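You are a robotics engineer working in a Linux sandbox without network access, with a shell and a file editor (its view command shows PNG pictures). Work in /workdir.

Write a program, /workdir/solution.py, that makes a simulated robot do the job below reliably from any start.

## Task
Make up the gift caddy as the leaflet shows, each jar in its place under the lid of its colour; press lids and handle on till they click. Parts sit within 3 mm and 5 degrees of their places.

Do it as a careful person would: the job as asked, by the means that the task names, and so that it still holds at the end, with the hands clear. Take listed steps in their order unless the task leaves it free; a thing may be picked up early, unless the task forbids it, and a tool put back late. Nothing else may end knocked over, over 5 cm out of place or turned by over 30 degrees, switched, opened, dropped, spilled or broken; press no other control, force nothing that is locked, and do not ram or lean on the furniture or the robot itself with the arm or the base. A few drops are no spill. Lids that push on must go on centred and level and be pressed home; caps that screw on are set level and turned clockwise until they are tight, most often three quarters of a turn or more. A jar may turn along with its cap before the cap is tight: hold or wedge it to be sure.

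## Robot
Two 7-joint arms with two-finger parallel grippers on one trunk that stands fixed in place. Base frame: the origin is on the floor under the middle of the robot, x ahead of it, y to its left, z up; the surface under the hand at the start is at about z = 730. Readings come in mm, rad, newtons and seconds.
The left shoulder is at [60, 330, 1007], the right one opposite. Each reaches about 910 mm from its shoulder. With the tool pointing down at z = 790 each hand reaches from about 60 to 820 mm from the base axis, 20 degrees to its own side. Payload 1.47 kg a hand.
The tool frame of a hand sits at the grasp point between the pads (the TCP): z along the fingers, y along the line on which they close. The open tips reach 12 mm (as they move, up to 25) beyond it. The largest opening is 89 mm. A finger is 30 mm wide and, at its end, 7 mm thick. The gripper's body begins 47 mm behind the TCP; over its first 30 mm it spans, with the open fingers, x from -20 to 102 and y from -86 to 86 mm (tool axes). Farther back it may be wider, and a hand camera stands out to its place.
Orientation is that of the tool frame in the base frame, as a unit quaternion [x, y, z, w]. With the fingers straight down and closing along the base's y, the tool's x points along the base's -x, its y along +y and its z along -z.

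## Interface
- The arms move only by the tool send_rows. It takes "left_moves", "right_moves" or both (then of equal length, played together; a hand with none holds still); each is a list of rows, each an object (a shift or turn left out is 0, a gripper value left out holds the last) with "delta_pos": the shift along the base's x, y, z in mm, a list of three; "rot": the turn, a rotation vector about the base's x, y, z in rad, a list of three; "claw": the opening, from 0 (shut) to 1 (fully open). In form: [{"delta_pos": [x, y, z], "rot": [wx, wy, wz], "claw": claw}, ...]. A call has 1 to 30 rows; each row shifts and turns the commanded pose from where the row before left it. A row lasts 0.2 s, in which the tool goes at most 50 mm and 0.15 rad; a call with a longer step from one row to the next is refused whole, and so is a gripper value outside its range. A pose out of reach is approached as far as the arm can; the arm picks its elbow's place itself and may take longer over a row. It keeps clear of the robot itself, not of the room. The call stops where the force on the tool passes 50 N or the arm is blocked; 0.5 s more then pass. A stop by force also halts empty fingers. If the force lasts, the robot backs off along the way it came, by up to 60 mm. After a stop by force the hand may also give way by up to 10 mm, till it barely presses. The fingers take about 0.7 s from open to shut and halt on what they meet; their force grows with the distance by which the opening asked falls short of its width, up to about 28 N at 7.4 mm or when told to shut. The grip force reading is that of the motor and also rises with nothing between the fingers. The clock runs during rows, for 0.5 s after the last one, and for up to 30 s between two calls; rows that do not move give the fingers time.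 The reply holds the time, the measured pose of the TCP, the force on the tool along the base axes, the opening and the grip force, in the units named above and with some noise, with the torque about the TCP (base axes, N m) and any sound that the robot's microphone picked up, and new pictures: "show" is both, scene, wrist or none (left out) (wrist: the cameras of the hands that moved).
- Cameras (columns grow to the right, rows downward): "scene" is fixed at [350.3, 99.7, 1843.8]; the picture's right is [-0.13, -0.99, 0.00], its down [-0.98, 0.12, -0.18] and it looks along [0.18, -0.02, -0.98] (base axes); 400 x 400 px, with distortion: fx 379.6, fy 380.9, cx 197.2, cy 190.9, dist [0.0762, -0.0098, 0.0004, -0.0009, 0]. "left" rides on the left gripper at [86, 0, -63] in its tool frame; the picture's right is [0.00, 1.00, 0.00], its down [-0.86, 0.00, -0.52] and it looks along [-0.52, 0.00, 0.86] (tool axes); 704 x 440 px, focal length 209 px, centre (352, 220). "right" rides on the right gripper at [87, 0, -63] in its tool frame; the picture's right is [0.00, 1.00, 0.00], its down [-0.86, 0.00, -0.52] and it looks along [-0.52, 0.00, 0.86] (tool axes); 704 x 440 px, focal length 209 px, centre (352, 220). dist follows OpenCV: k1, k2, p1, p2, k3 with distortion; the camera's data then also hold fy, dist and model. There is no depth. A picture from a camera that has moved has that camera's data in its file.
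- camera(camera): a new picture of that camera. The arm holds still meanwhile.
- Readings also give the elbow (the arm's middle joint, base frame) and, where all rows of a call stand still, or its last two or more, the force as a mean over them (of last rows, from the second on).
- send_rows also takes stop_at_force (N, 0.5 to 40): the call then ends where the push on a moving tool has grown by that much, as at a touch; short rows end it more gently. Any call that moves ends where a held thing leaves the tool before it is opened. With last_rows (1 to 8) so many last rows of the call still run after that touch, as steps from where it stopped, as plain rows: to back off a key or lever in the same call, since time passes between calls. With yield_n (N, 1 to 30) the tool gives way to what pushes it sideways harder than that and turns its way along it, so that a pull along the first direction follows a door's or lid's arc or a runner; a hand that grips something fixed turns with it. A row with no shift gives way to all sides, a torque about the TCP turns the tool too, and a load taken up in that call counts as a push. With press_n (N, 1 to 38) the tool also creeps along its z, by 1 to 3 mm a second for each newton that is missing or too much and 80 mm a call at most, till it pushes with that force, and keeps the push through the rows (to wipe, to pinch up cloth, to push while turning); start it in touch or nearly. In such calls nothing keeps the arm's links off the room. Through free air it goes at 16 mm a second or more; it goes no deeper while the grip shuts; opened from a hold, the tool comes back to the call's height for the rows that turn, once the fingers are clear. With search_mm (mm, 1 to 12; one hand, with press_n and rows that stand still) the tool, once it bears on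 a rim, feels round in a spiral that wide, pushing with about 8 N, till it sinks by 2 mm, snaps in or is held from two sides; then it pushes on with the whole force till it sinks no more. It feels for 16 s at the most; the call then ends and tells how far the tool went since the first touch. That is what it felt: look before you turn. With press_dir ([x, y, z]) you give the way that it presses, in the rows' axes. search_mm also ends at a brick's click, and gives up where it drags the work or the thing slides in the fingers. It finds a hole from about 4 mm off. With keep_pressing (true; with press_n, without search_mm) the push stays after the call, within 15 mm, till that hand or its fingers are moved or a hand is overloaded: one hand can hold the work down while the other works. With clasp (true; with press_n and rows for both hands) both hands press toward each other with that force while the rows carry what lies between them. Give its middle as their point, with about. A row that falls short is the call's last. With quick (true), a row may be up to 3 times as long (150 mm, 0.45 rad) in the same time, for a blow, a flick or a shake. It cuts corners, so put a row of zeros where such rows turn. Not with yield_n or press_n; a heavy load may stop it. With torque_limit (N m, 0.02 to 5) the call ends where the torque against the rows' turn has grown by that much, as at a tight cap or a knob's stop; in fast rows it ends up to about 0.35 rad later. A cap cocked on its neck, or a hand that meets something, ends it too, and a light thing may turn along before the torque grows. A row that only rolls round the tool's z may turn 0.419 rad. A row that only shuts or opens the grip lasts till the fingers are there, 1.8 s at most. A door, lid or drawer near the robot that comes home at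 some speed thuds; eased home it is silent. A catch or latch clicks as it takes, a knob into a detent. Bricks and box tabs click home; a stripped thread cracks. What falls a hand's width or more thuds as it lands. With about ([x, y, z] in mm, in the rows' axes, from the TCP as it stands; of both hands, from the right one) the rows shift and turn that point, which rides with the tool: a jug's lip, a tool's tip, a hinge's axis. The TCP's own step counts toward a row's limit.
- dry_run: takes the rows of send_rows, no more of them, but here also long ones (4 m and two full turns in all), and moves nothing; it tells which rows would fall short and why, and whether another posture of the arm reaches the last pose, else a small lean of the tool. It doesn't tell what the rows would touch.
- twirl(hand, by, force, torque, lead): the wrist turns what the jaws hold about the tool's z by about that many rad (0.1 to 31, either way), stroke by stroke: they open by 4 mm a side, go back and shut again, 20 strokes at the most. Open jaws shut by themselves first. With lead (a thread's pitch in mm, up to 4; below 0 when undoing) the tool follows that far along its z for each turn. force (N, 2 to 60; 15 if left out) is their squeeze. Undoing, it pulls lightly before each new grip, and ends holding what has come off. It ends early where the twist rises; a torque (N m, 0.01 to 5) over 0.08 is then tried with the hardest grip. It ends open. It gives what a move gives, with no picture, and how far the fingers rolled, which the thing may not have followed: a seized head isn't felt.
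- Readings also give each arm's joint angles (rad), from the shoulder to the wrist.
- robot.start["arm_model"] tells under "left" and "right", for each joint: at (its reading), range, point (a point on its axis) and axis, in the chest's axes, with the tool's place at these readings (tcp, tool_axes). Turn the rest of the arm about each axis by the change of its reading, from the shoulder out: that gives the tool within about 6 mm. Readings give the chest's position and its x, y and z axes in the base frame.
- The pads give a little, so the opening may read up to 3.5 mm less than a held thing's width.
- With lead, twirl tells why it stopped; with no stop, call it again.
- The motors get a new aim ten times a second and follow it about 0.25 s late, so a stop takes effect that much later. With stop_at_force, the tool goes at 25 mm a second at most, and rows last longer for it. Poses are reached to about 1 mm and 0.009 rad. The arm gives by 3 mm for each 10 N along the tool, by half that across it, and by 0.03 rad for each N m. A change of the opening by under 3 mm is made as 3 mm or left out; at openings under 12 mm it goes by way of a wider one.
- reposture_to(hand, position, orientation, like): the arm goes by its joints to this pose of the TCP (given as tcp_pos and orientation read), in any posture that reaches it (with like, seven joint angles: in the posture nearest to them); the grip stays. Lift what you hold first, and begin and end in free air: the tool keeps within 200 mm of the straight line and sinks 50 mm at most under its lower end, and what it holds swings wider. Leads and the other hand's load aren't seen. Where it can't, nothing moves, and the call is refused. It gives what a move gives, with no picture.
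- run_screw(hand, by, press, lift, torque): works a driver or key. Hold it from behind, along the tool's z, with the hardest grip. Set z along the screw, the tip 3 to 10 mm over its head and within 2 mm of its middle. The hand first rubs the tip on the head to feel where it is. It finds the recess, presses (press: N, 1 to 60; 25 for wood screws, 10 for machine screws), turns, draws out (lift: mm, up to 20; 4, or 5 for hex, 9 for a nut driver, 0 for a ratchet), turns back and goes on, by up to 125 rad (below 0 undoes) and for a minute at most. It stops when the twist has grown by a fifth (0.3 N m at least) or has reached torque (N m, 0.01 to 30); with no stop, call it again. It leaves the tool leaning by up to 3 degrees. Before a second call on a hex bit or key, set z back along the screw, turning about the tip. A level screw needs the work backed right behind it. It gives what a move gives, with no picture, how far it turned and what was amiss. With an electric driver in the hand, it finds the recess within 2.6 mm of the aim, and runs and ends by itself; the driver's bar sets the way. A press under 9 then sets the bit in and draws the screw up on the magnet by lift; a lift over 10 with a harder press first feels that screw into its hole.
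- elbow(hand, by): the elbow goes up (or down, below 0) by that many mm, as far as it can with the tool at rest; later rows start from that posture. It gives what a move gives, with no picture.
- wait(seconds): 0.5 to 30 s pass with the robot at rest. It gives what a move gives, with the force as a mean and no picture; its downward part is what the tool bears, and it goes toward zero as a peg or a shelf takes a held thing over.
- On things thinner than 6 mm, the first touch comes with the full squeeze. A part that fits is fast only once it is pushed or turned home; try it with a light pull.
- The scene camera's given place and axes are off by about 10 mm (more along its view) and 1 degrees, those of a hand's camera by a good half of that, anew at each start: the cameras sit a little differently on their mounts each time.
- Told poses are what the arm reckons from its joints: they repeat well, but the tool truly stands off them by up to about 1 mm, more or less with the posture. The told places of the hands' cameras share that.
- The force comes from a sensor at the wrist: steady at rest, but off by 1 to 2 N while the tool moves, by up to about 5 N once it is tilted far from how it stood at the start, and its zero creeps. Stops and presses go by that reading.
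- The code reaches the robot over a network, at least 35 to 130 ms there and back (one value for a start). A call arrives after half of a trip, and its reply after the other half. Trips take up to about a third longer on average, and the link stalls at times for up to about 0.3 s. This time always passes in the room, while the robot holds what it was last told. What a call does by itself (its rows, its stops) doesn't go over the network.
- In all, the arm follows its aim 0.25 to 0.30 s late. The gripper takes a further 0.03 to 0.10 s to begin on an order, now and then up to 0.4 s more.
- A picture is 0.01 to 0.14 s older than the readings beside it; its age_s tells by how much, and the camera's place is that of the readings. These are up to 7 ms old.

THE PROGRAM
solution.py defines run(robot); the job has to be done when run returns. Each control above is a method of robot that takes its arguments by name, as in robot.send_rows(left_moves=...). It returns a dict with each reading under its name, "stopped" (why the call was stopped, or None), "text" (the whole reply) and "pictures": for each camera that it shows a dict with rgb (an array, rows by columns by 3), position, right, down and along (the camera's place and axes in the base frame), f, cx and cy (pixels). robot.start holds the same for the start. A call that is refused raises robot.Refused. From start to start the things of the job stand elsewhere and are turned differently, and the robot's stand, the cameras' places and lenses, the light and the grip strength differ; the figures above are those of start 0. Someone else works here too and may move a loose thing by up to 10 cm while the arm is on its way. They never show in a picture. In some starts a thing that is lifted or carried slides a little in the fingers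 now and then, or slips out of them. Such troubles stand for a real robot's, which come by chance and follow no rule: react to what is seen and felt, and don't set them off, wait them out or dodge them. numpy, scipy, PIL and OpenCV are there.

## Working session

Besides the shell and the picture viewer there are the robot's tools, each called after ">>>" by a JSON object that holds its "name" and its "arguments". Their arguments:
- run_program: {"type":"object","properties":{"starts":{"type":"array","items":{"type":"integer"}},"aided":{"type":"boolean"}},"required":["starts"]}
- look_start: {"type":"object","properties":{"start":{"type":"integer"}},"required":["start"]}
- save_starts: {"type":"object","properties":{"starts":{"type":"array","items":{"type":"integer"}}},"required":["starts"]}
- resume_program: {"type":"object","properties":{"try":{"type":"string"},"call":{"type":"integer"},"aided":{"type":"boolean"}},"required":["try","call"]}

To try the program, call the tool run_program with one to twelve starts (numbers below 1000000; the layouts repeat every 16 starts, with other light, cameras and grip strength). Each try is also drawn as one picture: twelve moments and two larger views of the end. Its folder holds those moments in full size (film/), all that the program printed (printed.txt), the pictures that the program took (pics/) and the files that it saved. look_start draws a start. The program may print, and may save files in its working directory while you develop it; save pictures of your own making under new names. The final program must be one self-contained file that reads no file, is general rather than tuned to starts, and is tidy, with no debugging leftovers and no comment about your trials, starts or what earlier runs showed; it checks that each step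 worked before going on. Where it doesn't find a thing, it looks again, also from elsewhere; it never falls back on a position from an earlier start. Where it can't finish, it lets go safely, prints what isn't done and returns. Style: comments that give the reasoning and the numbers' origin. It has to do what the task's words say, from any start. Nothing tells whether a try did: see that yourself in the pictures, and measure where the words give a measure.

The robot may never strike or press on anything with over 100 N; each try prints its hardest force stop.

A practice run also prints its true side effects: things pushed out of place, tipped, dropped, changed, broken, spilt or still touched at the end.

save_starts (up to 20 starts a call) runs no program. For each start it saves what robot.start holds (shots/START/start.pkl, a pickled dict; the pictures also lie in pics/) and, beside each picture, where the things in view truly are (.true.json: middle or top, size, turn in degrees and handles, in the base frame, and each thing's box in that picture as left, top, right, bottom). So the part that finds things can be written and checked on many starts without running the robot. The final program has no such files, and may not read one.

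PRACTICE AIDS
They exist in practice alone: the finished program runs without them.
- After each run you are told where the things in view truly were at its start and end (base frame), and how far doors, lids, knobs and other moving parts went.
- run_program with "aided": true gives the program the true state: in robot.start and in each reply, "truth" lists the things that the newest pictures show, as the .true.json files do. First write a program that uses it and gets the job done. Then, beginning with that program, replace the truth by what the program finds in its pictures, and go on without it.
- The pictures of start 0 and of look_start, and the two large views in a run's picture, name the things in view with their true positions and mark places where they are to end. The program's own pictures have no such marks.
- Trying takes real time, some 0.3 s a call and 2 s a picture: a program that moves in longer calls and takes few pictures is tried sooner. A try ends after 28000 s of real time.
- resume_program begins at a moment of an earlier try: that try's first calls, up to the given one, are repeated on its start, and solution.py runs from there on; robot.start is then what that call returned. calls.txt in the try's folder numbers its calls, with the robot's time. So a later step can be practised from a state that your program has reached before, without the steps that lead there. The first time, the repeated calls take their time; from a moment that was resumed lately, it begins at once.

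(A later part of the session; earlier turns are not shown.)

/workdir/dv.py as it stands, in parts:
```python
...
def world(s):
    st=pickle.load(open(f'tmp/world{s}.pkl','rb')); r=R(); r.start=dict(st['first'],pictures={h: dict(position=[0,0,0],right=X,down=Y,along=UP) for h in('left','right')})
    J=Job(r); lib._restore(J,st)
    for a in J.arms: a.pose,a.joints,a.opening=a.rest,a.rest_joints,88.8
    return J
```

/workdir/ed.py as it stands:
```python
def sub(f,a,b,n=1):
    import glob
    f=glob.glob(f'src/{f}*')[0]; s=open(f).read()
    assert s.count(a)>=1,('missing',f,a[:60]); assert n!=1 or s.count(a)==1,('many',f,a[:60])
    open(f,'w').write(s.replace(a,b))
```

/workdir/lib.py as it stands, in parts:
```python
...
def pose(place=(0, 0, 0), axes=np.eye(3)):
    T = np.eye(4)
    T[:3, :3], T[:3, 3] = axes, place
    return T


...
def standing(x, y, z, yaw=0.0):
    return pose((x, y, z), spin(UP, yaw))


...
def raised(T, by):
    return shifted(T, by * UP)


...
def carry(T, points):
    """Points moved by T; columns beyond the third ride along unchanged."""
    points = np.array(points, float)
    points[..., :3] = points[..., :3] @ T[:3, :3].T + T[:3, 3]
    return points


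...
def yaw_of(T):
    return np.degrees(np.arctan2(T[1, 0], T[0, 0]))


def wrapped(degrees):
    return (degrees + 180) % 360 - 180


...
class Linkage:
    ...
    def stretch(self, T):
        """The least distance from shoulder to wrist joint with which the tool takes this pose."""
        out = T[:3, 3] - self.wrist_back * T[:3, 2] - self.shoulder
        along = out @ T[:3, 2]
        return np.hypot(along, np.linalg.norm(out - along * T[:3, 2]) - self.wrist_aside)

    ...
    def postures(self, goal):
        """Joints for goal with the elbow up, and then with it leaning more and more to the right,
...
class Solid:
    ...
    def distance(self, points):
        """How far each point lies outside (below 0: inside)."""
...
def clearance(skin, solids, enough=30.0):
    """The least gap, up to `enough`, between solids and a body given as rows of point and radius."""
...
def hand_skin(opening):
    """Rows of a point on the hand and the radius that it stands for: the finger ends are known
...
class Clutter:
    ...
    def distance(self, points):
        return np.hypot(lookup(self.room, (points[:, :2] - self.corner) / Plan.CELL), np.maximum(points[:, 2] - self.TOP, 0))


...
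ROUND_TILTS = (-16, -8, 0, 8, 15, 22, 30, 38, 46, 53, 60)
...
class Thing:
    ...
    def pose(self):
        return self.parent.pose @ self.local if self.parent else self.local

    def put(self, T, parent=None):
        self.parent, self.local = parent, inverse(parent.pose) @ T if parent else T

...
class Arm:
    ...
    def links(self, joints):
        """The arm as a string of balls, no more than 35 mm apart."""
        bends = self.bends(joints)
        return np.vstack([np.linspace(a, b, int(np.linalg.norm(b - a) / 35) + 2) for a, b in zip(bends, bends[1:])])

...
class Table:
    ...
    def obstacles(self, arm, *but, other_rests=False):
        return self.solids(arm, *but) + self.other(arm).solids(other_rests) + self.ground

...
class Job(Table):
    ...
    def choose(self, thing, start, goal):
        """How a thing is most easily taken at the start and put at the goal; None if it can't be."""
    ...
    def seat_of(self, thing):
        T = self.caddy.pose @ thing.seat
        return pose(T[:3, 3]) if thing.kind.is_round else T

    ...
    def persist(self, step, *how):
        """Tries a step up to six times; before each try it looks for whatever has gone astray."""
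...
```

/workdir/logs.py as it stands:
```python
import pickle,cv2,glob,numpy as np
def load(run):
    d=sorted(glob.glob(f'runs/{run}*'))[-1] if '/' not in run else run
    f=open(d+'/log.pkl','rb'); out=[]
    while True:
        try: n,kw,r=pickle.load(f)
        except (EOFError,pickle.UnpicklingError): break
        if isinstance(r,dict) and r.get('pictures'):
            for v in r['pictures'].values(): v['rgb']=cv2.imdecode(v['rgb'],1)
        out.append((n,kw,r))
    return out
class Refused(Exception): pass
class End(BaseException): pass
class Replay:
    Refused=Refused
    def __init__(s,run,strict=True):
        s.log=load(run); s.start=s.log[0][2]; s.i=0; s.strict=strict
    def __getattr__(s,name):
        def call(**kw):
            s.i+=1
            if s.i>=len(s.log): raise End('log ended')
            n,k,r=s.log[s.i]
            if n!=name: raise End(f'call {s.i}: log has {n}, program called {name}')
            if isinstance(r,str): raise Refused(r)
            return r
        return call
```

```bash
cd /workdir && cat dv.py t_plan.py build.py dev_log.py ed.py; cat t_map.py
```

```text
import logs,pickle,glob,numpy as np,lib
from sv import *
np.set_printoptions(precision=1,suppress=True,linewidth=190)
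lib.dbg=lambda *a,**k: print('   dbg',*a)
class R:
    Refused=Exception
def job_at(run,part,call=None):
    d=sorted(glob.glob(f'runs/{run}*'))[-1]; L=logs.load(d); st=pickle.load(open(f'{d}/state_{part:02d}.pkl','rb'))
    r=R(); r.start=dict(L[0][2],**st['start']); off=0
    if L[0][2]['t']>1:
        r.start['pictures']={h: dict(position=[0,0,0],right=X,down=Y,along=UP) for h in('left','right')}
        off=min(pickle.load(open(f,'rb'))['n'] for f in glob.glob(d+'/state_*'))
    J=Job(r); lib._restore(J,st); L=[None]*off+L
    for a in J.arms: a.read(L[call or st['n']][2])
    return J,L
def view_at(J,L,i):
    r=L[i][2]
    for a in J.arms: a.read(r)
    a=[a for a in J.arms if a.side in r['pictures']][0]
    return a.view(r['pictures'][a.side],a.pose,J.other(a).hand())
def rows(L,i,side='left'):
    p=np.array(L[i-1][2][side+'_tcp_pos']); print('from',p)
    for row in L[i][1][side+'_moves']:
        p=p+row.get('delta_pos',0); print(p,np.degrees(row.get('rot',0)))
    r=L[i][2]; print('->',r[side+'_tcp_pos'],r[side+'_force'],r[side+'_joint angles'],r[side+'_elbow'],r['stopped'])
KINDS=dict(jar=JARS,lid=LIDS,card=CARDS,handle=HANDLES,caddy=CADDIES)
def fits(run,key):
    d=sorted(glob.glob(f'runs/{run}*'))[-1]; L=logs.load(d); f=open(d+'/fits.pkl','rb'); out=[]
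    off=0 if L[0][2]['t']<1 else min(pickle.load(open(g,'rb'))['n'] for g in glob.glob(d+'/state_*'))
    while True:
        try: r=pickle.load(f)
        except EOFError: break
        if not r['name'].endswith(key): continue
        r['views']=[View(L[n-off][2]['pictures'][side],cam,[Solid(*b) for b in blind]) for n,side,cam,blind in r['views'] if not r.update(n=n)]
        r['others']=[Solid(*b) for b in r['others']]; r['run']=run
        k=key.replace('jar','cracker'); h=dict(caddy=23,divider=20,cracker=35,lid=7,card=34,handle=72)[k]; r['mid']=np.array([-4*(k=='caddy'),0,h])
        c=[t for t in r['truth'] if k in t['name'] and (key not in('jar','lid') or r['name'].split()[0] in t['name'])]
        r['true']=min(c,key=lambda t:np.linalg.norm(carry(r['T'],r['mid'])-t['centre'])) if c else None
        out.append(r)
    return out
def redo(r,shape,spans=None):
    frame=r['T'] if r['frame'] is None else r['frame']; local=inverse(frame)@r['T']
    T,s=fit(shape.moved(local),frame,r['views'],spans or r['spans'],r['others']); T=T@local
    return T,s,(carry(T,r['mid'])-r['true']['centre'] if r['true'] else np.full(3,np.nan))
def world(s):
    st=pickle.load(open(f'tmp/world{s}.pkl','rb')); r=R(); r.start=dict(st['first'],pictures={h: dict(position=[0,0,0],right=X,down=Y,along=UP) for h in('left','right')})
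    J=Job(r); lib._restore(J,st)
    for a in J.arms: a.pose,a.joints,a.opening=a.rest,a.rest_joints,88.8
    return J
import sys,time
from dv import *
LOG=[]
lib.dbg=lambda *a,**k: LOG.append(' '.join(map(str,a)))
def short(): w_=LOG[-1].split(': ')[1].split(); return f"{w_[0][0]}{w_[2]}/{w_[4]}/{w_[8]}>{w_[10]}"
def plan_all(J,lim=13):
    out=[]; c=J.caddy
    J.take=lambda *a: None; J.set_down=lambda arm,goal: (c.put(goal),out.append(f'caddy->{goal[:2,3].round()} {yaw_of(goal):.0f}'))
    J.face_caddy()
    for p in J.parts:
        LOG.clear(); t=time.time(); c=J.choose(p,p.pose,J.seat_of(p)); nm=f"{p.name[:2]}{p.name.split()[-1][0]} "
        if c:
            if float(short()[1:].split('/')[0])>lim or time.time()-t>6: out.append(nm+short()+f" {time.time()-t:.0f}s")
        else:
            r='**NONE**'
            if p.kind.is_round:
              for k,spot in enumerate(J.free_spots(p)[:30:3]):
                if J.choose(p,spot,J.seat_of(p)):
                    b=short()
                    if J.choose(p,p.pose,spot): r=f"via{k} {spot[:2,3]} {short()} {b}"; break
            out.append(nm+f"{p.pose[:2,3].round()} {r} {time.time()-t:.0f}s")
        p.put(J.seat_of(p),J.caddy)
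    return ' | '.join(out)
if __name__=='__main__':
  for s in map(int,sys.argv[1:]):
    t=time.time(); r=plan_all(world(s)); print(s,f'({time.time()-t:.0f}s)',r,flush=True)
"""build.py [dev] [resume=RUN:PART] [extra.py ...] | final"""
import glob,sys,base64,zlib,pickle,ast
s=''.join(open(f).read() for f in sorted(glob.glob('src/*.py')))
open('lib.py','w').write(s+open('dev_log.py').read())
args=sys.argv[1:]
if 'final' in args:
    lines=s.split('\n'); kill=set()
    for node in ast.walk(ast.parse(s)):
        if isinstance(node,ast.Expr) and isinstance(node.value,ast.Call) and getattr(node.value.func,'id','')=='dbg':
            kill|=set(range(node.lineno-1,node.end_lineno))
    s='\n'.join(l for i,l in enumerate(lines) if i not in kill); assert 'dbg' not in s; compile(s,'s','exec')
    open('solution.py','w').write(s)
elif args:
    s+=open('dev_log.py').read()
    for a in args:
        if a.startswith('resume='):
            run,k=a[7:].split(':'); d=sorted(glob.glob(f'runs/{run}*'))[-1]; b=open(f'{d}/state_{int(k):02d}.pkl','rb').read()
            s+=f"RESUME = {base64.b64encode(zlib.compress(b))!r}\n"; print(d,'call',pickle.loads(b)['n'])
        elif a.endswith('.py'): s+=open(a).read()
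    open('solution.py','w').write(s)


# ---- DEV ONLY: log every call
import pickle as _pk, time as _tm
_S = dict(t=0, truth=[], n=0, f=None)
def dbg(*a, truth=None, loud=False):
    s = ' '.join(str(x) for x in a)
    if truth and _S['truth']:
        thing, T = truth; key = thing.name.split()[-1].replace('jar', 'cracker')
        c = [t for t in _S['truth'] if key in t['name'] and (not thing.colour or thing.colour in t['name'])]
        h = dict(caddy=23, divider=20, cracker=35, lid=7, card=34, handle=72)[key]
        mid = carry(T, (-4 * (key == 'caddy'), 0, h))
        if c:
            t = min(c, key=lambda t: np.linalg.norm(mid - t['centre'])); s += f"  ERR {mid - t['centre']}"
    if _S['f'] is None: _S['f'] = open('dbg.txt', 'w')
    print(f"{_S['n']:3d} {_S['t']:5.0f} {s}", file=_S['f'], flush=True)
    if loud or s.startswith(('TROUBLE', 'find')): print(f"{_S['n']} t{_S['t']:.0f} {s[:150]}")
class _Logged:
    def __init__(s, robot):
        s._r = robot; s.Refused = robot.Refused; s.start = robot.start; s._f = open('log.pkl', 'wb'); s._put('start', {}, robot.start)
    def _put(s, name, kw, r):
        if isinstance(r, dict) and r.get('pictures'):
            r = dict(r, pictures={k: dict(v, rgb=cv2.imencode('.png', v['rgb'])[1]) for k, v in r['pictures'].items()})
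        _pk.dump((name, kw, r), s._f); s._f.flush()
    def __getattr__(s, name):
        f = getattr(s._r, name)
        def call(**kw):
            _S['n'] += 1
            try: r = f(**kw)
            except s.Refused as e:
                s._put(name, kw, 'REFUSED ' + str(e)); dbg('   REFUSED', name, str(e)[:200], loud=True); raise
            s._put(name, kw, r); _S['t'] = r.get('t', _S['t'])
            if r.get('pictures') and r.get('truth'): _S['truth'] = r['truth']
            if r.get('stopped') and 'changed by' not in r['stopped']: dbg('   [stop]', r['stopped'][:150], loud=True)
            if r.get('heard'): dbg('   [heard]', r['heard'], loud=r['heard'] != 'snap')
            return r
        return call
RESUME = None
def _state(job):
    own = {id(x): i for i, x in enumerate(job.arms + [job.caddy] + job.parts)}
    return dict(n=_S['n'], mounts=[a.mount for a in job.arms], idle=[a.idle_force for a in job.arms],
                things=[(own.get(id(t.parent)), t.local) for t in [job.caddy] + job.parts],
                fixtures=[(s.T, s.half, s.is_round) for s in job.fixtures + job.ground[1:]], room=(job.ground[0].corner, job.ground[0].room.clip(0, 60).round().astype(np.uint8)),
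                start={k: v for k, v in job.arms[0].robot.start.items() if k in ('arm_model', 'chest position', 'chest axes')})
def _restore(job, st):
    own = job.arms + [job.caddy] + job.parts
    for a, m, f in zip(job.arms, st['mounts'], st['idle']): a.mount, a.idle_force = m, f
    for t, (p, l) in zip(own[2:], st['things']): t.parent, t.local = None if p is None else own[p], l
    S = [Solid(*x) for x in st['fixtures']]; c = Clutter.__new__(Clutter); c.corner, c.room = st['room'][0], np.where(st['room'][1] == 60, 80, st['room'][1]).astype(np.float32)
    job.fixtures, job.ground = S[:-2], [c, S[-1]]; job.add_wall(S[-2])
_look = Table.look
def _tagged(job, arm):
    v = _look(job, arm); v.n, v.side = _S['n'], arm.side; return v
Table.look = _tagged
_refit = Table.refit
def _recorded(job, thing, views, spans, frame=None, **k):
    plain = lambda S: [(s.T, s.half, s.is_round) for s in S]
    with open(_S.get('fits', 'fits.pkl'), 'ab') as f:
        _pk.dump(dict(name=thing.name, T=thing.pose, frame=frame, spans=spans, held=thing.parent in job.arms, placed=thing.parent is job.caddy, others=plain(job.solids(thing) + job.riders(thing)),
                      views=[(v.n, v.side, v.camera, plain(v.blind)) for v in views if hasattr(v, 'n')], truth=_S['truth']), f)
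    return _refit(job, thing, views, spans, frame, **k)
Table.refit = _recorded
_persist = Job.persist
def _saving(job, step, *how):
    if step == job.install:
        part = how[0]
        if RESUME and part.parent is job.caddy: return
        if 'fits' not in _S: _pk.dump(_state(job), open(f'state_{job.parts.index(part):02d}.pkl', 'wb'))
    return _persist(job, step, *how)
Job.persist = _saving
_run = run
def run(robot):
    np.set_printoptions(precision=1, suppress=True, linewidth=170, sign=' ')
    t = _tm.process_time()
    robot = _Logged(robot)
    if RESUME:
        import base64, zlib
        st = _pk.loads(zlib.decompress(base64.b64decode(RESUME))); _S['n'] = st['n']
        robot.start = dict(robot.start, **st['start'])
        robot.start['pictures'] = {h: dict(position=[0, 0, 0], right=X, down=Y, along=UP) for h in ('left', 'right')}
        Job.survey = lambda job: _restore(job, st)
    job = Job(robot); job.run()
    if _S['truth']:
        r = robot.camera(camera='scene'); _pk.dump(r.get('truth'), open('end_truth.pkl', 'wb'))
    dbg('cpu', round(_tm.process_time() - t), loud=True)
def sub(f,a,b,n=1):
    import glob
    f=glob.glob(f'src/{f}*')[0]; s=open(f).read()
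    assert s.count(a)>=1,('missing',f,a[:60]); assert n!=1 or s.count(a)==1,('many',f,a[:60])
    open(f,'w').write(s.replace(a,b))
from dv import *
import sys,time
LOG=[]
lib.dbg=lambda *a,**k: LOG.append(' '.join(map(str,a)))
s=int(sys.argv[1]); J=world(s); y0=J.dividers[0].pose[1,3]; orig=[p.local for p in J.parts]
for dy in (-15,35):
  for x in (710,728,746):
    row=[]
    for yaw in (-16,-8,0,12):
        J.caddy.put(standing(x,y0+dy,730,yaw)); o=''
        for p,l in zip(J.parts,orig): p.put(l)
        for p in J.parts:
            if p in (J.dividers[0],J.card,J.handle):
                c=J.choose(p,p.pose,J.seat_of(p)); w=LOG[-1].split(': ')[1].split() if c else 0
                o+=f"{w[0][0]}{float(w[2]):.0f}/{w[4]} " if c else 'XXXXXX '
            p.put(J.seat_of(p),J.caddy)
        row.append(f"{yaw}: {o}")
    print(round(y0+dy),x,' | '.join(row),flush=True)
```

```bash
cd /workdir && python build.py && cat > t_tmp.py <<'E'
from dv import *
for s in range(16):
    J=world(s); c=J.caddy.pose
    print(s,'caddy',c[:2,3],round(yaw_of(c)),'long',J.dividers[0].pose[:2,3],round(yaw_of(J.dividers[0].pose)),'card',J.card.pose[:2,3],round(yaw_of(J.card.pose)),'handle',J.handle.pose[:2,3],round(yaw_of(J.handle.pose)),'leaflet',J.fixtures[-2].T[:2,3])
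E
python t_tmp.py
```

```text
0 caddy [720.6  79.8] 0 long [590.3  80.5] -90 card [810.1 325.9] -91 handle [ 660.2 -290.7] 0 leaflet [967.9  68.7]
1 caddy [735.7  98. ] -10 long [589.7  80.4] -90 card [808.5 325.6] -90 handle [ 660.1 -289.8] 0 leaflet [976.6 174. ]
2 caddy [724.2  65.4] 167 long [590.2  29.6] -90 card [810.2 274.9] -90 handle [ 659.5 -340.1] 0 leaflet [982.5  10.1]
3 caddy [717.1  94.8] -1 long [590.1  79.6] -90 card [810.3 324.6] -90 handle [ 659.  -290.9] 0 leaflet [955.6  48.8]
4 caddy [724.   27.2] 0 long [590.1  29.6] -90 card [809.1 275.3] -91 handle [ 659.8 -340.6] 0 leaflet [992.3  30.7]
5 caddy [720.3  76.4] 1 long [590.1  80.2] -90 card [810.2 325.9] -91 handle [ 659.6 -290.1] 0 leaflet [983.8 167. ]
6 caddy [739.4  72.7] -11 long [590.1  80.3] -90 card [809.9 326.1] -90 handle [ 659.6 -290.2] 0 leaflet [987.   31.1]
7 caddy [703.2  83.6] -5 long [589.7  80.6] -90 card [808.4 325.5] -93 handle [ 660.2 -288.7] 0 leaflet [981.6  83.8]
8 caddy [739.1  98.3] -2 long [590.7  79.7] -90 card [809.9 324.2] -90 handle [ 659.6 -291.2] 0 leaflet [988.3  99.3]
9 caddy [740.5 178.8] -7 long [589.7 180. ] -90 card [809.5 425.2] -90 handle [ 659.8 -189.9] 0 leaflet [976.1 241.7]
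10 caddy [720.1  80.3] 0 long [589.9  80.4] -90 card [808.4 326.4] -90 handle [ 659.7 -290.8] 0 leaflet [943.3  47.6]
11 caddy [727.8 122. ] 10 long [589.2 130.6] -90 card [807.6 375.4] -89 handle [ 660.1 -239.3] 0 leaflet [963.9 194.3]
12 caddy [738.2  84.3] -6 long [590.6  80.5] -90 card [808.4 326.1] -90 handle [ 659.6 -290.1] 0 leaflet [991.8  94.9]
13 caddy [743.8 154.1] -7 long [590.9 130. ] -90 card [810.5 376.4] -90 handle [ 660.1 -240.8] 0 leaflet [991.6 138.9]
14 caddy [736.4 121.2] -15 long [589.7  80.3] -90 card [809.5 325.5] -91 handle [ 659.8 -289.9] 0 leaflet [986.9 133.6]
15 caddy [701.1  50.7] 0 long [590.4  30.8] -90 card [808.2 276.4] -90 handle [ 660.  -340.7] 0 leaflet [977.3 -21.2]
```

```bash
cd /workdir && ls -la --time-style=full-iso runs | tail -30; du -sh runs; df -h . | tail -1; d=$(ls -d runs/017* | head -1); ls $d; cat $d/dbg.txt | head -150
```

```text
drwxr-xr-x  4 agent agent 4096 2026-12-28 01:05:15.299634989 +0000 011_start6
drwxr-xr-x  4 agent agent 4096 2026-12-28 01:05:25.851635494 +0000 011_start7
drwxr-xr-x  4 agent agent 4096 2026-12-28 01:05:24.975635452 +0000 011_start8
drwxr-xr-x  4 agent agent 4096 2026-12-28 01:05:05.475634520 +0000 011_start9
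drwxr-xr-x  4 agent agent 4096 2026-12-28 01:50:05.255763586 +0000 012_start0
drwxr-xr-x  4 agent agent 4096 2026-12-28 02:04:46.967805738 +0000 013_start0
drwxr-xr-x  4 agent agent 4096 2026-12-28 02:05:20.883807359 +0000 013_start1
drwxr-xr-x  4 agent agent 4096 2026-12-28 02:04:45.415805663 +0000 013_start3
drwxr-xr-x  4 agent agent 4096 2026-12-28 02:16:13.903838577 +0000 014_start3
drwxr-xr-x  4 agent agent 4096 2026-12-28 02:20:04.815849616 +0000 015_start3
drwxr-xr-x  4 agent agent 4096 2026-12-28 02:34:00.983889591 +0000 016_start0
drwxr-xr-x  4 agent agent 4096 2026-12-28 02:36:49.183897632 +0000 016_start1
drwxr-xr-x  4 agent agent 4096 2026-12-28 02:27:05.359869721 +0000 016_start2
drwxr-xr-x  4 agent agent 4096 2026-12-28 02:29:46.603877430 +0000 016_start4
drwxr-xr-x  4 agent agent 4096 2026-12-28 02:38:29.387902422 +0000 016_start5
drwxr-xr-x  4 agent agent 4096 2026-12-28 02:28:49.323874691 +0000 016_start6
drwxr-xr-x  4 agent agent 4096 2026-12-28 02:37:08.719898566 +0000 016_start7
drwxr-xr-x  4 agent agent 4096 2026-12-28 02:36:42.471897311 +0000 016_start8
drwxr-xr-x  4 agent agent 4096 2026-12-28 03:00:08.423964524 +0000 017_start0
drwxr-xr-x  4 agent agent 4096 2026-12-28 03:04:40.087977511 +0000 017_start10
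drwxr-xr-x  4 agent agent 4096 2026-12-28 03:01:07.079967328 +0000 017_start11
drwxr-xr-x  4 agent agent 4096 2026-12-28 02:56:31.707954164 +0000 017_start12
drwxr-xr-x  4 agent agent 4096 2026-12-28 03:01:58.239969774 +0000 017_start13
drwxr-xr-x  4 agent agent 4096 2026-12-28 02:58:30.235959830 +0000 017_start14
drwxr-xr-x  4 agent agent 4096 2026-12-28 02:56:14.655953348 +0000 017_start15
drwxr-xr-x  4 agent agent 4096 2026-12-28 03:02:41.295971832 +0000 017_start2
drwxr-xr-x  4 agent agent 4096 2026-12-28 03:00:59.083966946 +0000 017_start3
drwxr-xr-x  4 agent agent 4096 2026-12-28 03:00:20.911965121 +0000 017_start4
drwxr-xr-x  4 agent agent 4096 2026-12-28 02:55:49.151952129 +0000 017_start6
drwxr-xr-x  4 agent agent 4096 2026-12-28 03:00:29.983965555 +0000 017_start9
1.8G	runs
/dev/vda        252G  3.4G   78G   5% /
calls.txt
dbg.txt
end_truth.pkl
film
film.png
fits.pkl
log.pkl
pics
printed.txt
solution.py
state_00.pkl
state_01.pkl
state_02.pkl
state_03.pkl
state_04.pkl
state_05.pkl
state_06.pkl
state_07.pkl
state_08.pkl
state_09.pkl
state_10.pkl
state_11.pkl
state_12.pkl
state_13.pkl
state_14.pkl
state_15.pkl
state_16.pkl
 33    66 caddy [ 720.2   80.1  730. ] 0.1 0.67
 33    66 dividers [ 550.1   80.3  734. ] -89.9 0.69
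 33    66 card [ 809.   326.2  734. ] 89.9 0.54
 33    66 handle [ 659.9 -290.6  734. ] -0.2 0.65
 33    66 [('red', 742, 268), ('yellow', 537, 293), ('green', 657, 391), ('pink', 632, 262), ('blue', 432, 234), ('orange', 490, 425)]
 33    66 [('red', 449, -240), ('yellow', 844, -210), ('green', 594, -104), ('pink', 408, -28), ('blue', 724, -122), ('orange', 606, -198)]
 33    66 long divider: left cost 9.3 tilt 0 x -58 yaw -90 -> -90
 36    87   fit long divider: 0.93 [ 0.1 -0.4  0. ] [ 0.  0. -0.]  ERR [ 0.2  0.2  0. ]
 38    91   gripped 3.9 [-0.6 -0.   0.3] [ 0.1  0.2  0.2]
 41    96   in hand 0.64 1.4 2.6 4.4  ERR [-0.3 -0.1 -0.2]
 43   100   fit long divider: 0.69 [ 0.  -1.2  0.8] [ 0.1  0.  -0. ]  ERR [-0.3 -1.4  0.6]
 43   100   fit caddy: 0.77 [-0.1 -0.8  0. ] [ 0.   0.  -0.1]  ERR [ 0.1 -0.7  0. ]
 45   104   entered True [ 2.1 -0.5 38.6] [-0.3  0.   0. ]
 46   106   flush [-1.4  0.8 39.3] [-0.3 -1.6  0.6] False
 47   108   level [-0.8 -0.3 32.8] [-0.3  0.3 -0.1] False
 48   112   lowered [ 0.4  0.2  0.4] [-2.2  0.8  4.7] False
 52   116   fit caddy: 0.77 [-0.2  2.5  0. ] [ 0.   0.  -0.1]  ERR [-0.1 -0.2  0. ]
 52   116   fit long divider: 0.59 [-0.  -0.2  0.4] [ 0.2 -0.  -0. ]  ERR [-1.1 -0.5  0.4]
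 52   116 first short divider: left cost 7.2 tilt 0 x -26 yaw -90 -> -0
 56   124   fit first short divider: 0.88 [ 0.1 -0.1  0. ] [ 0.  0. -0.]  ERR [ 0.3  0.2  0. ]
 58   128   gripped 3.9 [-0.8 -0.   1.5] [-0.5 -0.4  0.7]
 61   135   in hand 0.7 -0.0 0.7 1.5  ERR [ 0.2  0.5 -0. ]
 63   140   fit first short divider: 0.68 [ 1.  -0.  -0.4] [-0.  -0.2  0. ]  ERR [ 1.2  0.5 -0.4]
 63   140   fit caddy: 0.71 [ 0.6  0.8  0. ] [ 0.   0.   0.2]  ERR [ 0.5  0.6  0. ]
 65   144   entered True [  1.9   0.3  38.7] [-0.1 -0.1 -0.2]
 66   146   flush [-1.8  0.1 39.1] [ 2.3  0.4  0.5] False
 67   149   level [-0.2 -0.4 32.7] [ 0.  -0.2 -0.1] False
 68   152   lowered [-0.6 -0.1 -0.8] [-0.7  0.6  2.7] False
 72   157   fit caddy: 0.70 [-2.4  0.3  0. ] [ 0.   0.   0.7]  ERR [ 0.1 -0.2  0. ]
 72   157   fit first short divider: 0.74 [-0.4 -0.  -0.7] [-0.   0.9  0. ]  ERR [-0.5 -0.1 -0.7]
 72   157 second short divider: left cost 9.4 tilt 12 x -27 yaw -90 -> 1
 76   165   fit second short divider: 0.87 [-0.1  0.5  0. ] [ 0.   0.  -0.1]  ERR [ 0.   0.9  0. ]
 78   170   gripped 3.9 [-0.1 -0.  -0.2] [-0.2  0.   0.2]
 81   177   in hand 0.67 -1.0 1.2 1.2  ERR [-1.  -0.2  0.7]
 83   181   fit second short divider: 0.65 [ 1.3  0.  -1.2] [-0.   0.5  0. ]  ERR [ 0.5 -0.2 -0.4]
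 83   181   fit caddy: 0.65 [-0.2  0.1  0. ] [ 0.   0.   0.1]  ERR [-0.1 -0.1 -0. ]
 85   186   entered True [  2.3   0.8  38.9] [-0.1  0.   0.1]
 86   187   flush [-1.6  0.2 39.5] [ 2.3  1.3  0.6] False
 87   190   level [-0.9 -0.4 32.8] [-0.2 -0.4  0.1] False
 88   194   lowered [-0.2 -0.8 -0.9] [-0.9  0.6  3.1] False
 92   198   fit caddy: 0.64 [-2.1 -0.6  0. ] [ 0.   0.  -0.4]  ERR [-0.2  0.3 -0. ]
 92   198   fit second short divider: 0.79 [-0.5 -0.  -0.8] [-0.   0.1 -0. ]  ERR [-1.4  0.3 -0.8]
 92   198 red jar: left cost 7.4 tilt 15 x -1 yaw -15 -> -15
 97   207   fit red jar: 0.54 [ 0.3 -0.3  0. ] [ 0.  0.  0.]  ERR [-0.1  0.1  0. ]
 99   212   gripped 53.7 [-0.5 -0.   1. ] [ 0.1  0.3  0. ]
101   215   in hand 0.61 -0.7 0.5 0.5  ERR [-0.6  0.5  0.4]
101   215   fit caddy: 0.82 [-0.2 -0.7  0. ] [ 0.  0. -0.]  ERR [-0.4 -0.4 -0. ]
103   221   lowered [ 0.3 -0.5  0. ] [ 0.3 -0.4  1.6] True
105   223 yellow jar: left cost 9.8 tilt 22 x -2 yaw 0 -> -45
108   228   fit yellow jar: 0.46 [-0.1 -0.3  0. ] [ 0.  0.  0.]  ERR [-0.6 -0.2  0. ]
110   233   gripped 54.0 [-0.7  0.   0.4] [ 0.2  0.5  0. ]
112   238   in hand 0.65 0.4 0.8 1.5  ERR [ 0.2 -0.3  0.5]
112   238   fit caddy: 0.90 [ 0.2  0.4  0. ] [ 0.   0.  -0.1]  ERR [-0.2  0.  -0. ]
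114   243   lowered [-0.6 -0.4  1.4] [ 0.6 -0.5  0.8] True
116   246 green jar: left cost 10.9 tilt 30 x -5 yaw 0 -> -45
119   250   fit green jar: 0.51 [ 1.2 -0.   0. ] [ 0.  0.  0.]  ERR [-0.3  0.1  0. ]
121   255   gripped 54.0 [-0.5  0.   0.8] [-0.4  0.3  0.3]
123   260   in hand 0.62 -0.5 0.7 0.0  ERR [ 1.  -0.6  0.6]
123   260   fit caddy: 0.91 [-0.  -0.1  0. ] [ 0.   0.   0.1]  ERR [-0.3 -0.1 -0. ]
125   266   lowered [-0.3  0.1  0.1] [-0.6  0.3  3. ] False
127   268 pink jar: left cost 5.0 tilt 0 x 0 yaw -15 -> -15
132   277   fit pink jar: 0.60 [ 0.6 -0.2  0. ] [ 0.  0.  0.]  ERR [-0.3  0.   0. ]
134   282   gripped 53.1 [-0.7  0.  -0.5] [-0.5  0.   0.4]
136   285   in hand 0.58 -0.5 0.1 0.9  ERR [-0.3 -0.2  0.4]
136   285   fit caddy: 0.90 [ 0.6  0.7  0. ] [ 0.  0. -0.]  ERR [ 0.3  0.6 -0. ]
138   290   lowered [ 0.4  0.1  0.3] [-1.   0.4  2.9] False
140   293 blue jar: left cost 6.7 tilt 0 x 0 yaw -15 -> -45
143   298   fit blue jar: 0.61 [ 0.1  0.1  0. ] [ 0.  0.  0.]  ERR [ 0.8 -0.2  0. ]
145   303   gripped 53.7 [ 0.6  0.   0.2] [ 0.4  0.3  0.3]
147   308   in hand 0.49 -0.2 0.7 2.2  ERR [ 0.1  0.1 -0.5]
147   308   fit caddy: 0.87 [-0.2 -0.6  0. ] [ 0.   0.  -0.1]  ERR [ 0.1 -0.1 -0. ]
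149   313   lowered [-0.2 -0.8  0. ] [-0.5  0.4  3.2] False
151   315 orange jar: left cost 7.4 tilt 8 x -1 yaw 15 -> -45
154   322   fit orange jar: 0.68 [ 0.9  0.   0. ] [ 0.  0.  0.]  ERR [ 0.3 -0.1  0. ]
156   327   gripped 53.1 [ 0.1 -0.   0.3] [ 0.2  0.1  0. ]
158   333   in hand 0.49 -0.0 0.0 1.3  ERR [ 0.1  0.4  0. ]
158   333   fit caddy: 0.86 [-0.1  0.2  0. ] [ 0.  0. -0.]  ERR [ 0.   0.2 -0. ]
160   338   lowered [-0.  -0.2  0.2] [-0.5  0.1  2.9] False
162   341 red lid: left cost 7.2 tilt 15 x -1 yaw -75 -> -45
167   349   fit red lid: 0.89 [-0.3  0.2  0. ] [ 0.  0.  0.]  ERR [-0.1  0.4  0. ]
169   353   gripped 57.3 [-0.1  0.   0.4] [ 0.3  0.6  0.4]
171   359   in hand 0.87 -1.7 0.3 0.6  ERR [ 0.1  0.4  0.2]
171   359   fit caddy: 0.89 [ 0.3  0.1  0. ] [ 0.   0.   0.1]  ERR [ 0.3  0.3 -0. ]
171   359   fit red jar: 0.82 [-0.2 -0.6  0. ] [ 0.  0.  0.]  ERR [-0.   0.4 -0. ]
173   365   lowered [ 1.1  0.7  1.4] [ 0.2  0.   1.1] True
174   366    press [-0.6  0.3  5. ] [-0.2  0.  -0.1] 
175   367    press [-0.3  0.2  7.6] [-0.4  0.  -0.2] 
176   368    press [-0.1  0.2 10.5] [-0.2 -0.1 -0.3] 
177   369    press [-0.6  0.5 14.6] [-0.1 -0.2 -0.4] 
178   370    press [-0.6 -0.2 17.1] [ 0.3 -0.1 -0.4] 
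179   370    [heard] snap
179   370    press [ 0.2 -0.9 20. ] [-0.2  0.3 -0.9] snap
182   374 yellow lid: right cost 24.1 tilt 30 x -5 yaw 0 -> 45
187   384   fit yellow lid: 0.63 [-1.7  0.   0. ] [ 0.  0.  0.]  ERR [-1.3 -0.8  0. ]
189   388   gripped 57.3 [-0.1 -0.  -0.3] [ 0.2 -0.6  0.1]
191   393   in hand 0.73 -1.2 0.9 2.0  ERR [-0.5 -1.5 -0.5]
191   393   fit caddy: 0.87 [ 0.1 -0.7  0. ] [ 0.   0.  -0.4]  ERR [ 0.4 -0.4 -0. ]
191   393   fit yellow jar: 0.61 [-0.3  0.6  0. ] [ 0.  0.  0.]  ERR [ 0.4 -0.2 -0. ]
193   399   lowered [-0.4 -0.   1.6] [ 0.1  0.   0.7] True
194   400    press [-0.7  0.   3.1] [ 0.  -0.2 -0.1] 
195   401    press [-0.4  0.3  6.3] [ 0.1 -0.3 -0.2] 
196   401    press [-0.4  0.   9. ] [ 0.  -0.2 -0.3] 
197   402    press [-0.4  0.2 12.6] [ 0.2 -0.3 -0.4] 
198   403    press [-0.1 -0.2 14.9] [ 0.2 -0.1 -0.5] 
199   404    press [-1.1  0.  17.4] [ 0.5 -0.1 -0.5] 
200   405    [heard] snap
200   405    press [-0.9 -0.7 19.5] [ 0.2  0.2 -1.7] snap
203   409 green lid: left cost 9.1 tilt 30 x -5 yaw -45 -> -45
207   417   fit green lid: 0.87 [-0.7  0.6  0. ] [ 0.  0.  0.]  ERR [-0.5  0.8  0. ]
209   422   gripped 57.6 [-0.8 -0.   0.7] [ 0.6  0.3  2.8]
211   426   in hand 0.86 -2.5 0.4 0.6  ERR [-1.   0.2 -0.7]
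211   426   fit caddy: 0.89 [-0.7  0.5  0. ] [ 0.   0.   0.5]  ERR [-0.3  0.  -0. ]
211   426   fit green jar: 0.75 [-0.   0.6  0. ] [ 0.  0.  0.]  ERR [-0.1 -0.  -0. ]
213   431   lowered [-0.  -0.4  1.5] [-1.4  0.8  3.6] False
214   432    press [-1.8  1.4  6.8] [-0.1  0.  -0.2] 
215   433    press [-1.4  0.   8.8] [ 0.1  0.1 -0.3] 
216   434    press [-0.4  0.1 12.3] [-0.1  0.1 -0.4] 
217   435    press [-1.5  0.5 14.8] [ 0.2 -0.1 -0.5] 
218   435    press [-0.6  0.6 18.2] [ 0.2  0.  -0.7] 
219   436    [heard] snap
219   436    press [  0.4   0.1  20. ] [-0.4  0.5 -1.6] snap
222   440   lowered [ 0.4 -0.5 -0.7] [-0.1 -0.3 -0.1] False
224   442 pink lid: left cost 4.1 tilt 0 x 0 yaw -45 -> -45
227   450   fit pink lid: 0.66 [ 0.2  0.1  0. ] [ 0.  0.  0.]  ERR [ 0.6 -0.   0. ]
229   454   gripped 57.9 [-0.3 -0.   0.1] [-0.4 -0.2  0.1]
231   459   in hand 0.84 -2.1 0.8 0.3  ERR [-0.1  0.1  0.2]
231   459   fit caddy: 0.84 [ 1.1  0.6  0. ] [ 0.  0. -0.]  ERR [ 0.8  0.7 -0. ]
231   459   fit pink jar: 0.67 [-0.   0.6  0. ] [ 0.  0.  0.]  ERR [ 0.7  0.1 -0. ]
233   465   lowered [ 0.1 -0.4  1.2] [-0.3  0.2  1.1] True
234   466    press [-0.4  0.3  4. ] [-0.1 -0.1 -0.1] 
235   466    press [-1.1 -0.2  8.4] [ 0.2  0.  -0.3] 
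236   467    press [-0.2  0.2 11.4] [ 0.   0.2 -0.4] 
237   468    [heard] snap
237   468    press [-0.2 -0.3 14.9] [-0.2  0.2 -1.2] snap
240   472 blue lid: right cost 9.0 tilt 22 x -2 yaw 15 -> 45
244   481   fit blue lid: 0.80 [-0.3  0.3  0. ] [ 0.  0.  0.]  ERR [ 0.7 -0.5  0. ]
246   485   gripped 57.9 [ 0.  -0.   0.3] [ 0.  -0.5  0.2]
248   490   in hand 0.8 -0.7 0.7 0.5  ERR [ 0.5  0.7 -0.1]
248   490   fit caddy: 0.71 [-0.3 -1.   0. ] [ 0.   0.  -0.4]  ERR [ 0.5 -0.3 -0. ]
248   490   fit blue jar: 0.71 [-0.2  0.2  0. ] [ 0.  0. -0.]  ERR [ 0.2  0.2 -0. ]
250   495   lowered [ 0.3  0.   1.3] [ 0.3  0.1  3.1] False
251   496    press [-0.1 -0.1  6.6] [ 0.4  0.1 -0.1] 
252   497    press [ 0.1  0.5  9.4] [ 0.3  0.  -0.1] 
253   498    press [-0.5 -0.6 12.6] [ 0.4 -0.1 -0.3] 
254   498    [heard] snap
254   498    press [  0.4   0.4  15. ] [-0.1  0.6 -1.2] snap
257   502 orange lid: right cost 8.4 tilt 8 x -0 yaw 60 -> 45
261   509   fit orange lid: 0.87 [-0.   0.5  0. ] [ 0.  0.  0.]  ERR [ 0.3  0.4  0. ]
263   514   gripped 57.3 [ 0.  -0.   0.4] [-0.5  0.1 -0.5]
265   517   in hand 0.86 -1.0 0.6 0.6
```

```bash
cd /workdir && cat > /tmp/e1.py <<'E'
import sys; sys.path.insert(0,'/workdir')
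from ed import sub
sub('90','''        yaws = [yaw for yaw in (-8, 0, -16, 8, -24, 16, 24, -156, 156, -164, 164) if abs(wrapped(yaw + 8)) < left - 5]
''','''        yaws = [-8] + [yaw for yaw in (0, -16, 8, -24, 16, 24, -156, 156, -164, 164) if abs(wrapped(yaw + 8)) < left - 5]
''')
sub('90','''        """Turns the empty caddy if its pocket faces away, where no hand could slot the card in.
        So far out an arm barely spans half a turn, so it may go by stages."""
        home = self.caddy.pose[:2, 3]
        if abs(yaw_of(self.caddy.pose)) > 30:
            while not -20 < yaw_of(self.caddy.pose) < 5:
                self.persist(self.turn_caddy, home)
''','''        """Sets the empty caddy anew if its pocket faces away, where no hand could slot the card in,
        or if the handle, which takes the longest reach, could not be brought to it with a little to
        spare. So far out an arm barely spans half a turn, so it may go by stages."""
        home = self.caddy.pose[:2, 3]
        for _ in range(3):
            nudged = self.caddy.pose @ standing(4, 0, 0, 2)
            if abs(yaw_of(nudged)) < 30 and self.choose(self.handle, self.handle.pose, nudged @ self.handle.seat):
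                return
            self.persist(self.turn_caddy, home)
''')
E
python /tmp/e1.py && python build.py && (OMP_NUM_THREADS=1 python t_plan.py 0 1 2 3 4 5 6 7 > tmp/p0.txt 2>&1 & OMP_NUM_THREADS=1 python t_plan.py 8 9 10 11 12 13 14 15 > tmp/p1.txt 2>&1; wait; cat tmp/p0.txt tmp/p1.txt)
```

```text
0 (18s) yel r19.5/53/-30>45 1s | cac l14.4/13/-91>-90 0s | hah r15.2/45/-0>90 1s
1 (16s) rej l21.6/38/-15>-15 1s | cac l14.5/13/-90>-100 0s | hah r13.7/45/0>80 1s
2 (35s) caddy->[709.  65.] 8 | caddy->[709.  65.] -8 | rel [ 619. -411.] via0 [ 520. -120.] r8.7/8/-60>15 l6.9/15/-45>-15 4s | grl [ 724. -397.] via0 [ 550. -120.] r13.0/16/-105>0 r7.9/22/30>45 4s | pil r14.1/46/-30>45 1s | cac l14.7/13/-90>-98 0s
3 (22s) rej l14.9/46/-15>-15 1s | pil [ 639. -355.] via0 [520. -60.] r9.6/8/-90>30 l4.1/0/-45>-45 5s | cac l14.5/13/-90>-91 0s | hah r14.7/45/-0>89 1s
4 (19s) cac l14.4/13/-91>-90 0s | hah r13.7/30/-0>90 0s
5 (17s) bll r14.1/46/0>45 1s | cac l14.4/13/-91>-89 0s | hah r15.3/45/-0>91 1s
6 (15s) grj l18.8/53/-15>0 1s | cac l14.7/13/-90>-101 0s
7 (20s) cac l14.3/13/-93>-95 0s
8 (16s) rej l13.7/46/0>-15 1s | cac l14.5/13/-90>-92 0s | hah r17.0/55/-0>88 0s
9 (18s) grj l13.1/38/15>15 1s | yel l17.7/46/-30>-60 1s | orl [ 595. -252.] via0 [520.  30.] r10.1/8/-75>30 l7.0/8/-30>-45 4s | cac l15.1/13/-90>-97 0s | hah r18.7/65/0>83 1s
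10 (19s) grj l14.0/46/15>15 1s | cac l14.2/13/-90>-90 0s | hah r15.1/45/-0>90 1s
11 (31s) caddy->[713. 122.] -8 | bll r11.7/38/15>45 6s | cac l14.5/13/-89>-98 0s
12 (44s) orl [ 908. -200.] **NONE** 29s | cac l14.4/13/-90>-96 0s | hah r14.8/45/-0>84 1s
13 (19s) grj l15.3/46/15>15 1s | yel r17.2/53/0>30 1s | bll [ 600. -313.] via0 [520.   0.] r8.7/8/-60>30 l7.4/8/-45>-45 4s | cac l14.8/13/-90>-97 0s | hah r17.3/55/0>83 1s
14 (14s) yel r13.7/46/-30>30 1s | pil r13.6/46/15>45 1s | bll r13.6/38/0>30 1s | cac l14.8/13/-91>-105 0s
15 (27s) yej l12.3/22/15>-45 8s | pil r14.6/38/-105>45 2s | cac l14.2/13/-90>-90 0s
```

```bash
cd /workdir && cat > t_tmp.py <<'E'
from dv import *
J=world(12)
for t in J.jars+J.lids: print(t.name,t.pose[:2,3],end='; ')
print()
for p in J.parts[:14]: p.put(J.seat_of(p),J.caddy)
p=J.lids[5]; arm=J.arms[1]; obs=J.obstacles(arm,p,other_rests=True)
for g,tilt in zip(p.kind.grasps,ROUND_TILTS):
    if tilt<38: continue
    for yaw in (-15,0,15,30,45):
        T=p.pose@standing(0,0,0,yaw)@g
        sk=carry(T,hand_skin(80)); d=[(s.distance(sk[:,:3])-sk[:,3]).min() for s in obs]; i=int(np.argmin(d))
        q=list(arm.linkage.postures(T))
        print(tilt,yaw,round(arm.linkage.stretch(T)),round(arm.linkage.stretch(raised(T,45))),round(min(d),1),type(obs[i]).__name__,obs[i].T[:3,3],len(q),[round(clearance(arm.links(x),obs)) for x in q])
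E
python t_tmp.py
```

```text
red jar [712.1 303.8]; yellow jar [449.9 311.8]; green jar [784.4 411.7]; pink jar [530.8 210. ]; blue jar [574.1 298.9]; orange jar [620.9 405.8]; red lid [372.1  32.1]; yellow lid [ 737.8 -134.1]; green lid [563.8 -89.6]; pink lid [ 432.8 -115.9]; blue lid [ 645.9 -146.2]; orange lid [ 907.7 -199.6]; 
38 -15 657 653 -4.3 Solid [991.8  94.9 937.4] 0 []
38 0 648 642 6.6 Solid [700.   0. 710.] 5 [-3, -3, -3, -4, -4]
38 15 647 642 6.6 Solid [700.   0. 710.] 5 [-19, -19, -19, -18, -18]
38 30 655 650 6.6 Solid [700.   0. 710.] 0 []
38 45 673 669 6.6 Solid [700.   0. 710.] 0 []
46 -15 642 635 0.3 Solid [991.8  94.9 937.4] 5 [22, 24, 25, 27, 27]
46 0 632 625 6.1 Solid [700.   0. 710.] 5 [-21, -19, -19, -17, -14]
46 15 632 624 -2.8 Solid [ 766.9 -290.2  863.1] 5 [-42, -35, -41, -47, -44]
46 30 640 633 -4.2 Solid [ 766.9 -290.2  863.1] 5 [-44, -45, -46, -43, -38]
46 45 659 653 -4.0 Solid [ 781.3 -290.2  841.6] 0 []
53 -15 633 624 -0.4 Solid [991.8  94.9 937.4] 5 [23, 25, 25, 25, 25]
53 0 624 615 5.5 Solid [700.   0. 710.] 5 [-35, -31, -26, -30, -31]
53 15 624 614 -6.8 Solid [ 754.7 -290.2  868.2] 5 [-29, -42, -40, -26, -34]
53 30 630 622 -7.6 Solid [ 766.9 -290.2  863.1] 5 [-41, -39, -39, -39, -43]
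53 45 650 643 -4.9 Solid [ 782.6 -290.2  784.5] 0 []
60 -15 627 617 -1.0 Solid [991.8  94.9 937.4] 5 [25, 26, 26, 27, 26]
60 0 621 610 4.9 Solid [700.   0. 710.] 5 [-32, -26, -23, -22, -26]
60 15 622 610 -4.4 Solid [ 754.7 -290.2  868.2] 5 [-20, -20, -20, -25, -37]
60 30 625 615 -7.5 Solid [ 782.6 -290.2  751.8] 5 [-38, -40, -42, -44, -47]
60 45 644 635 -7.5 Solid [ 782.6 -290.2  751.8] 5 [-33, -32, -31, -30, -29]
```

```bash
cd /workdir && cat > /tmp/e1.py <<'E'
import sys; sys.path.insert(0,'/workdir')
from ed import sub
sub('90','''    def choose(self, thing, start, goal):
        """How a thing is most easily taken at the start and put at the goal; None if it can't be."""
''','''    def choose(self, thing, start, goal):
        """How a thing is most easily taken at the start and put at the goal; None if it can't be.
        In a tight spot a round thing is also tried from the sides between the usual ones."""
        tries = (self.best_choice(thing, start, goal, aside) for aside in ((0, 5, -5) if thing.kind.is_round else (0,)))
        return next(filter(None, tries), None)

    def best_choice(self, thing, start, goal, aside):
''')
sub('90','''                poses = [start @ turn @ lean for''','''                poses = [start @ standing(0, 0, 0, aside) @ turn @ lean for''')
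E
python /tmp/e1.py && python build.py && OMP_NUM_THREADS=1 python t_plan.py 12 2
```

```text
12 (18s) orl r17.8/53/-10>30 2s | cac l14.4/13/-90>-96 0s | hah r14.8/45/-0>84 1s
2 (38s) caddy->[709.  65.] 8 | caddy->[709.  65.] -8 | rel [ 619. -411.] via0 [ 520. -120.] r8.7/8/-60>15 l6.9/15/-45>-15 5s | grl [ 724. -397.] via0 [ 550. -120.] r13.0/16/-105>0 r7.9/22/30>45 5s | pil r14.1/46/-30>45 1s | cac l14.7/13/-90>-98 0s
```

```bash
cd /workdir && python build.py dev
```

```text
(no output)
```

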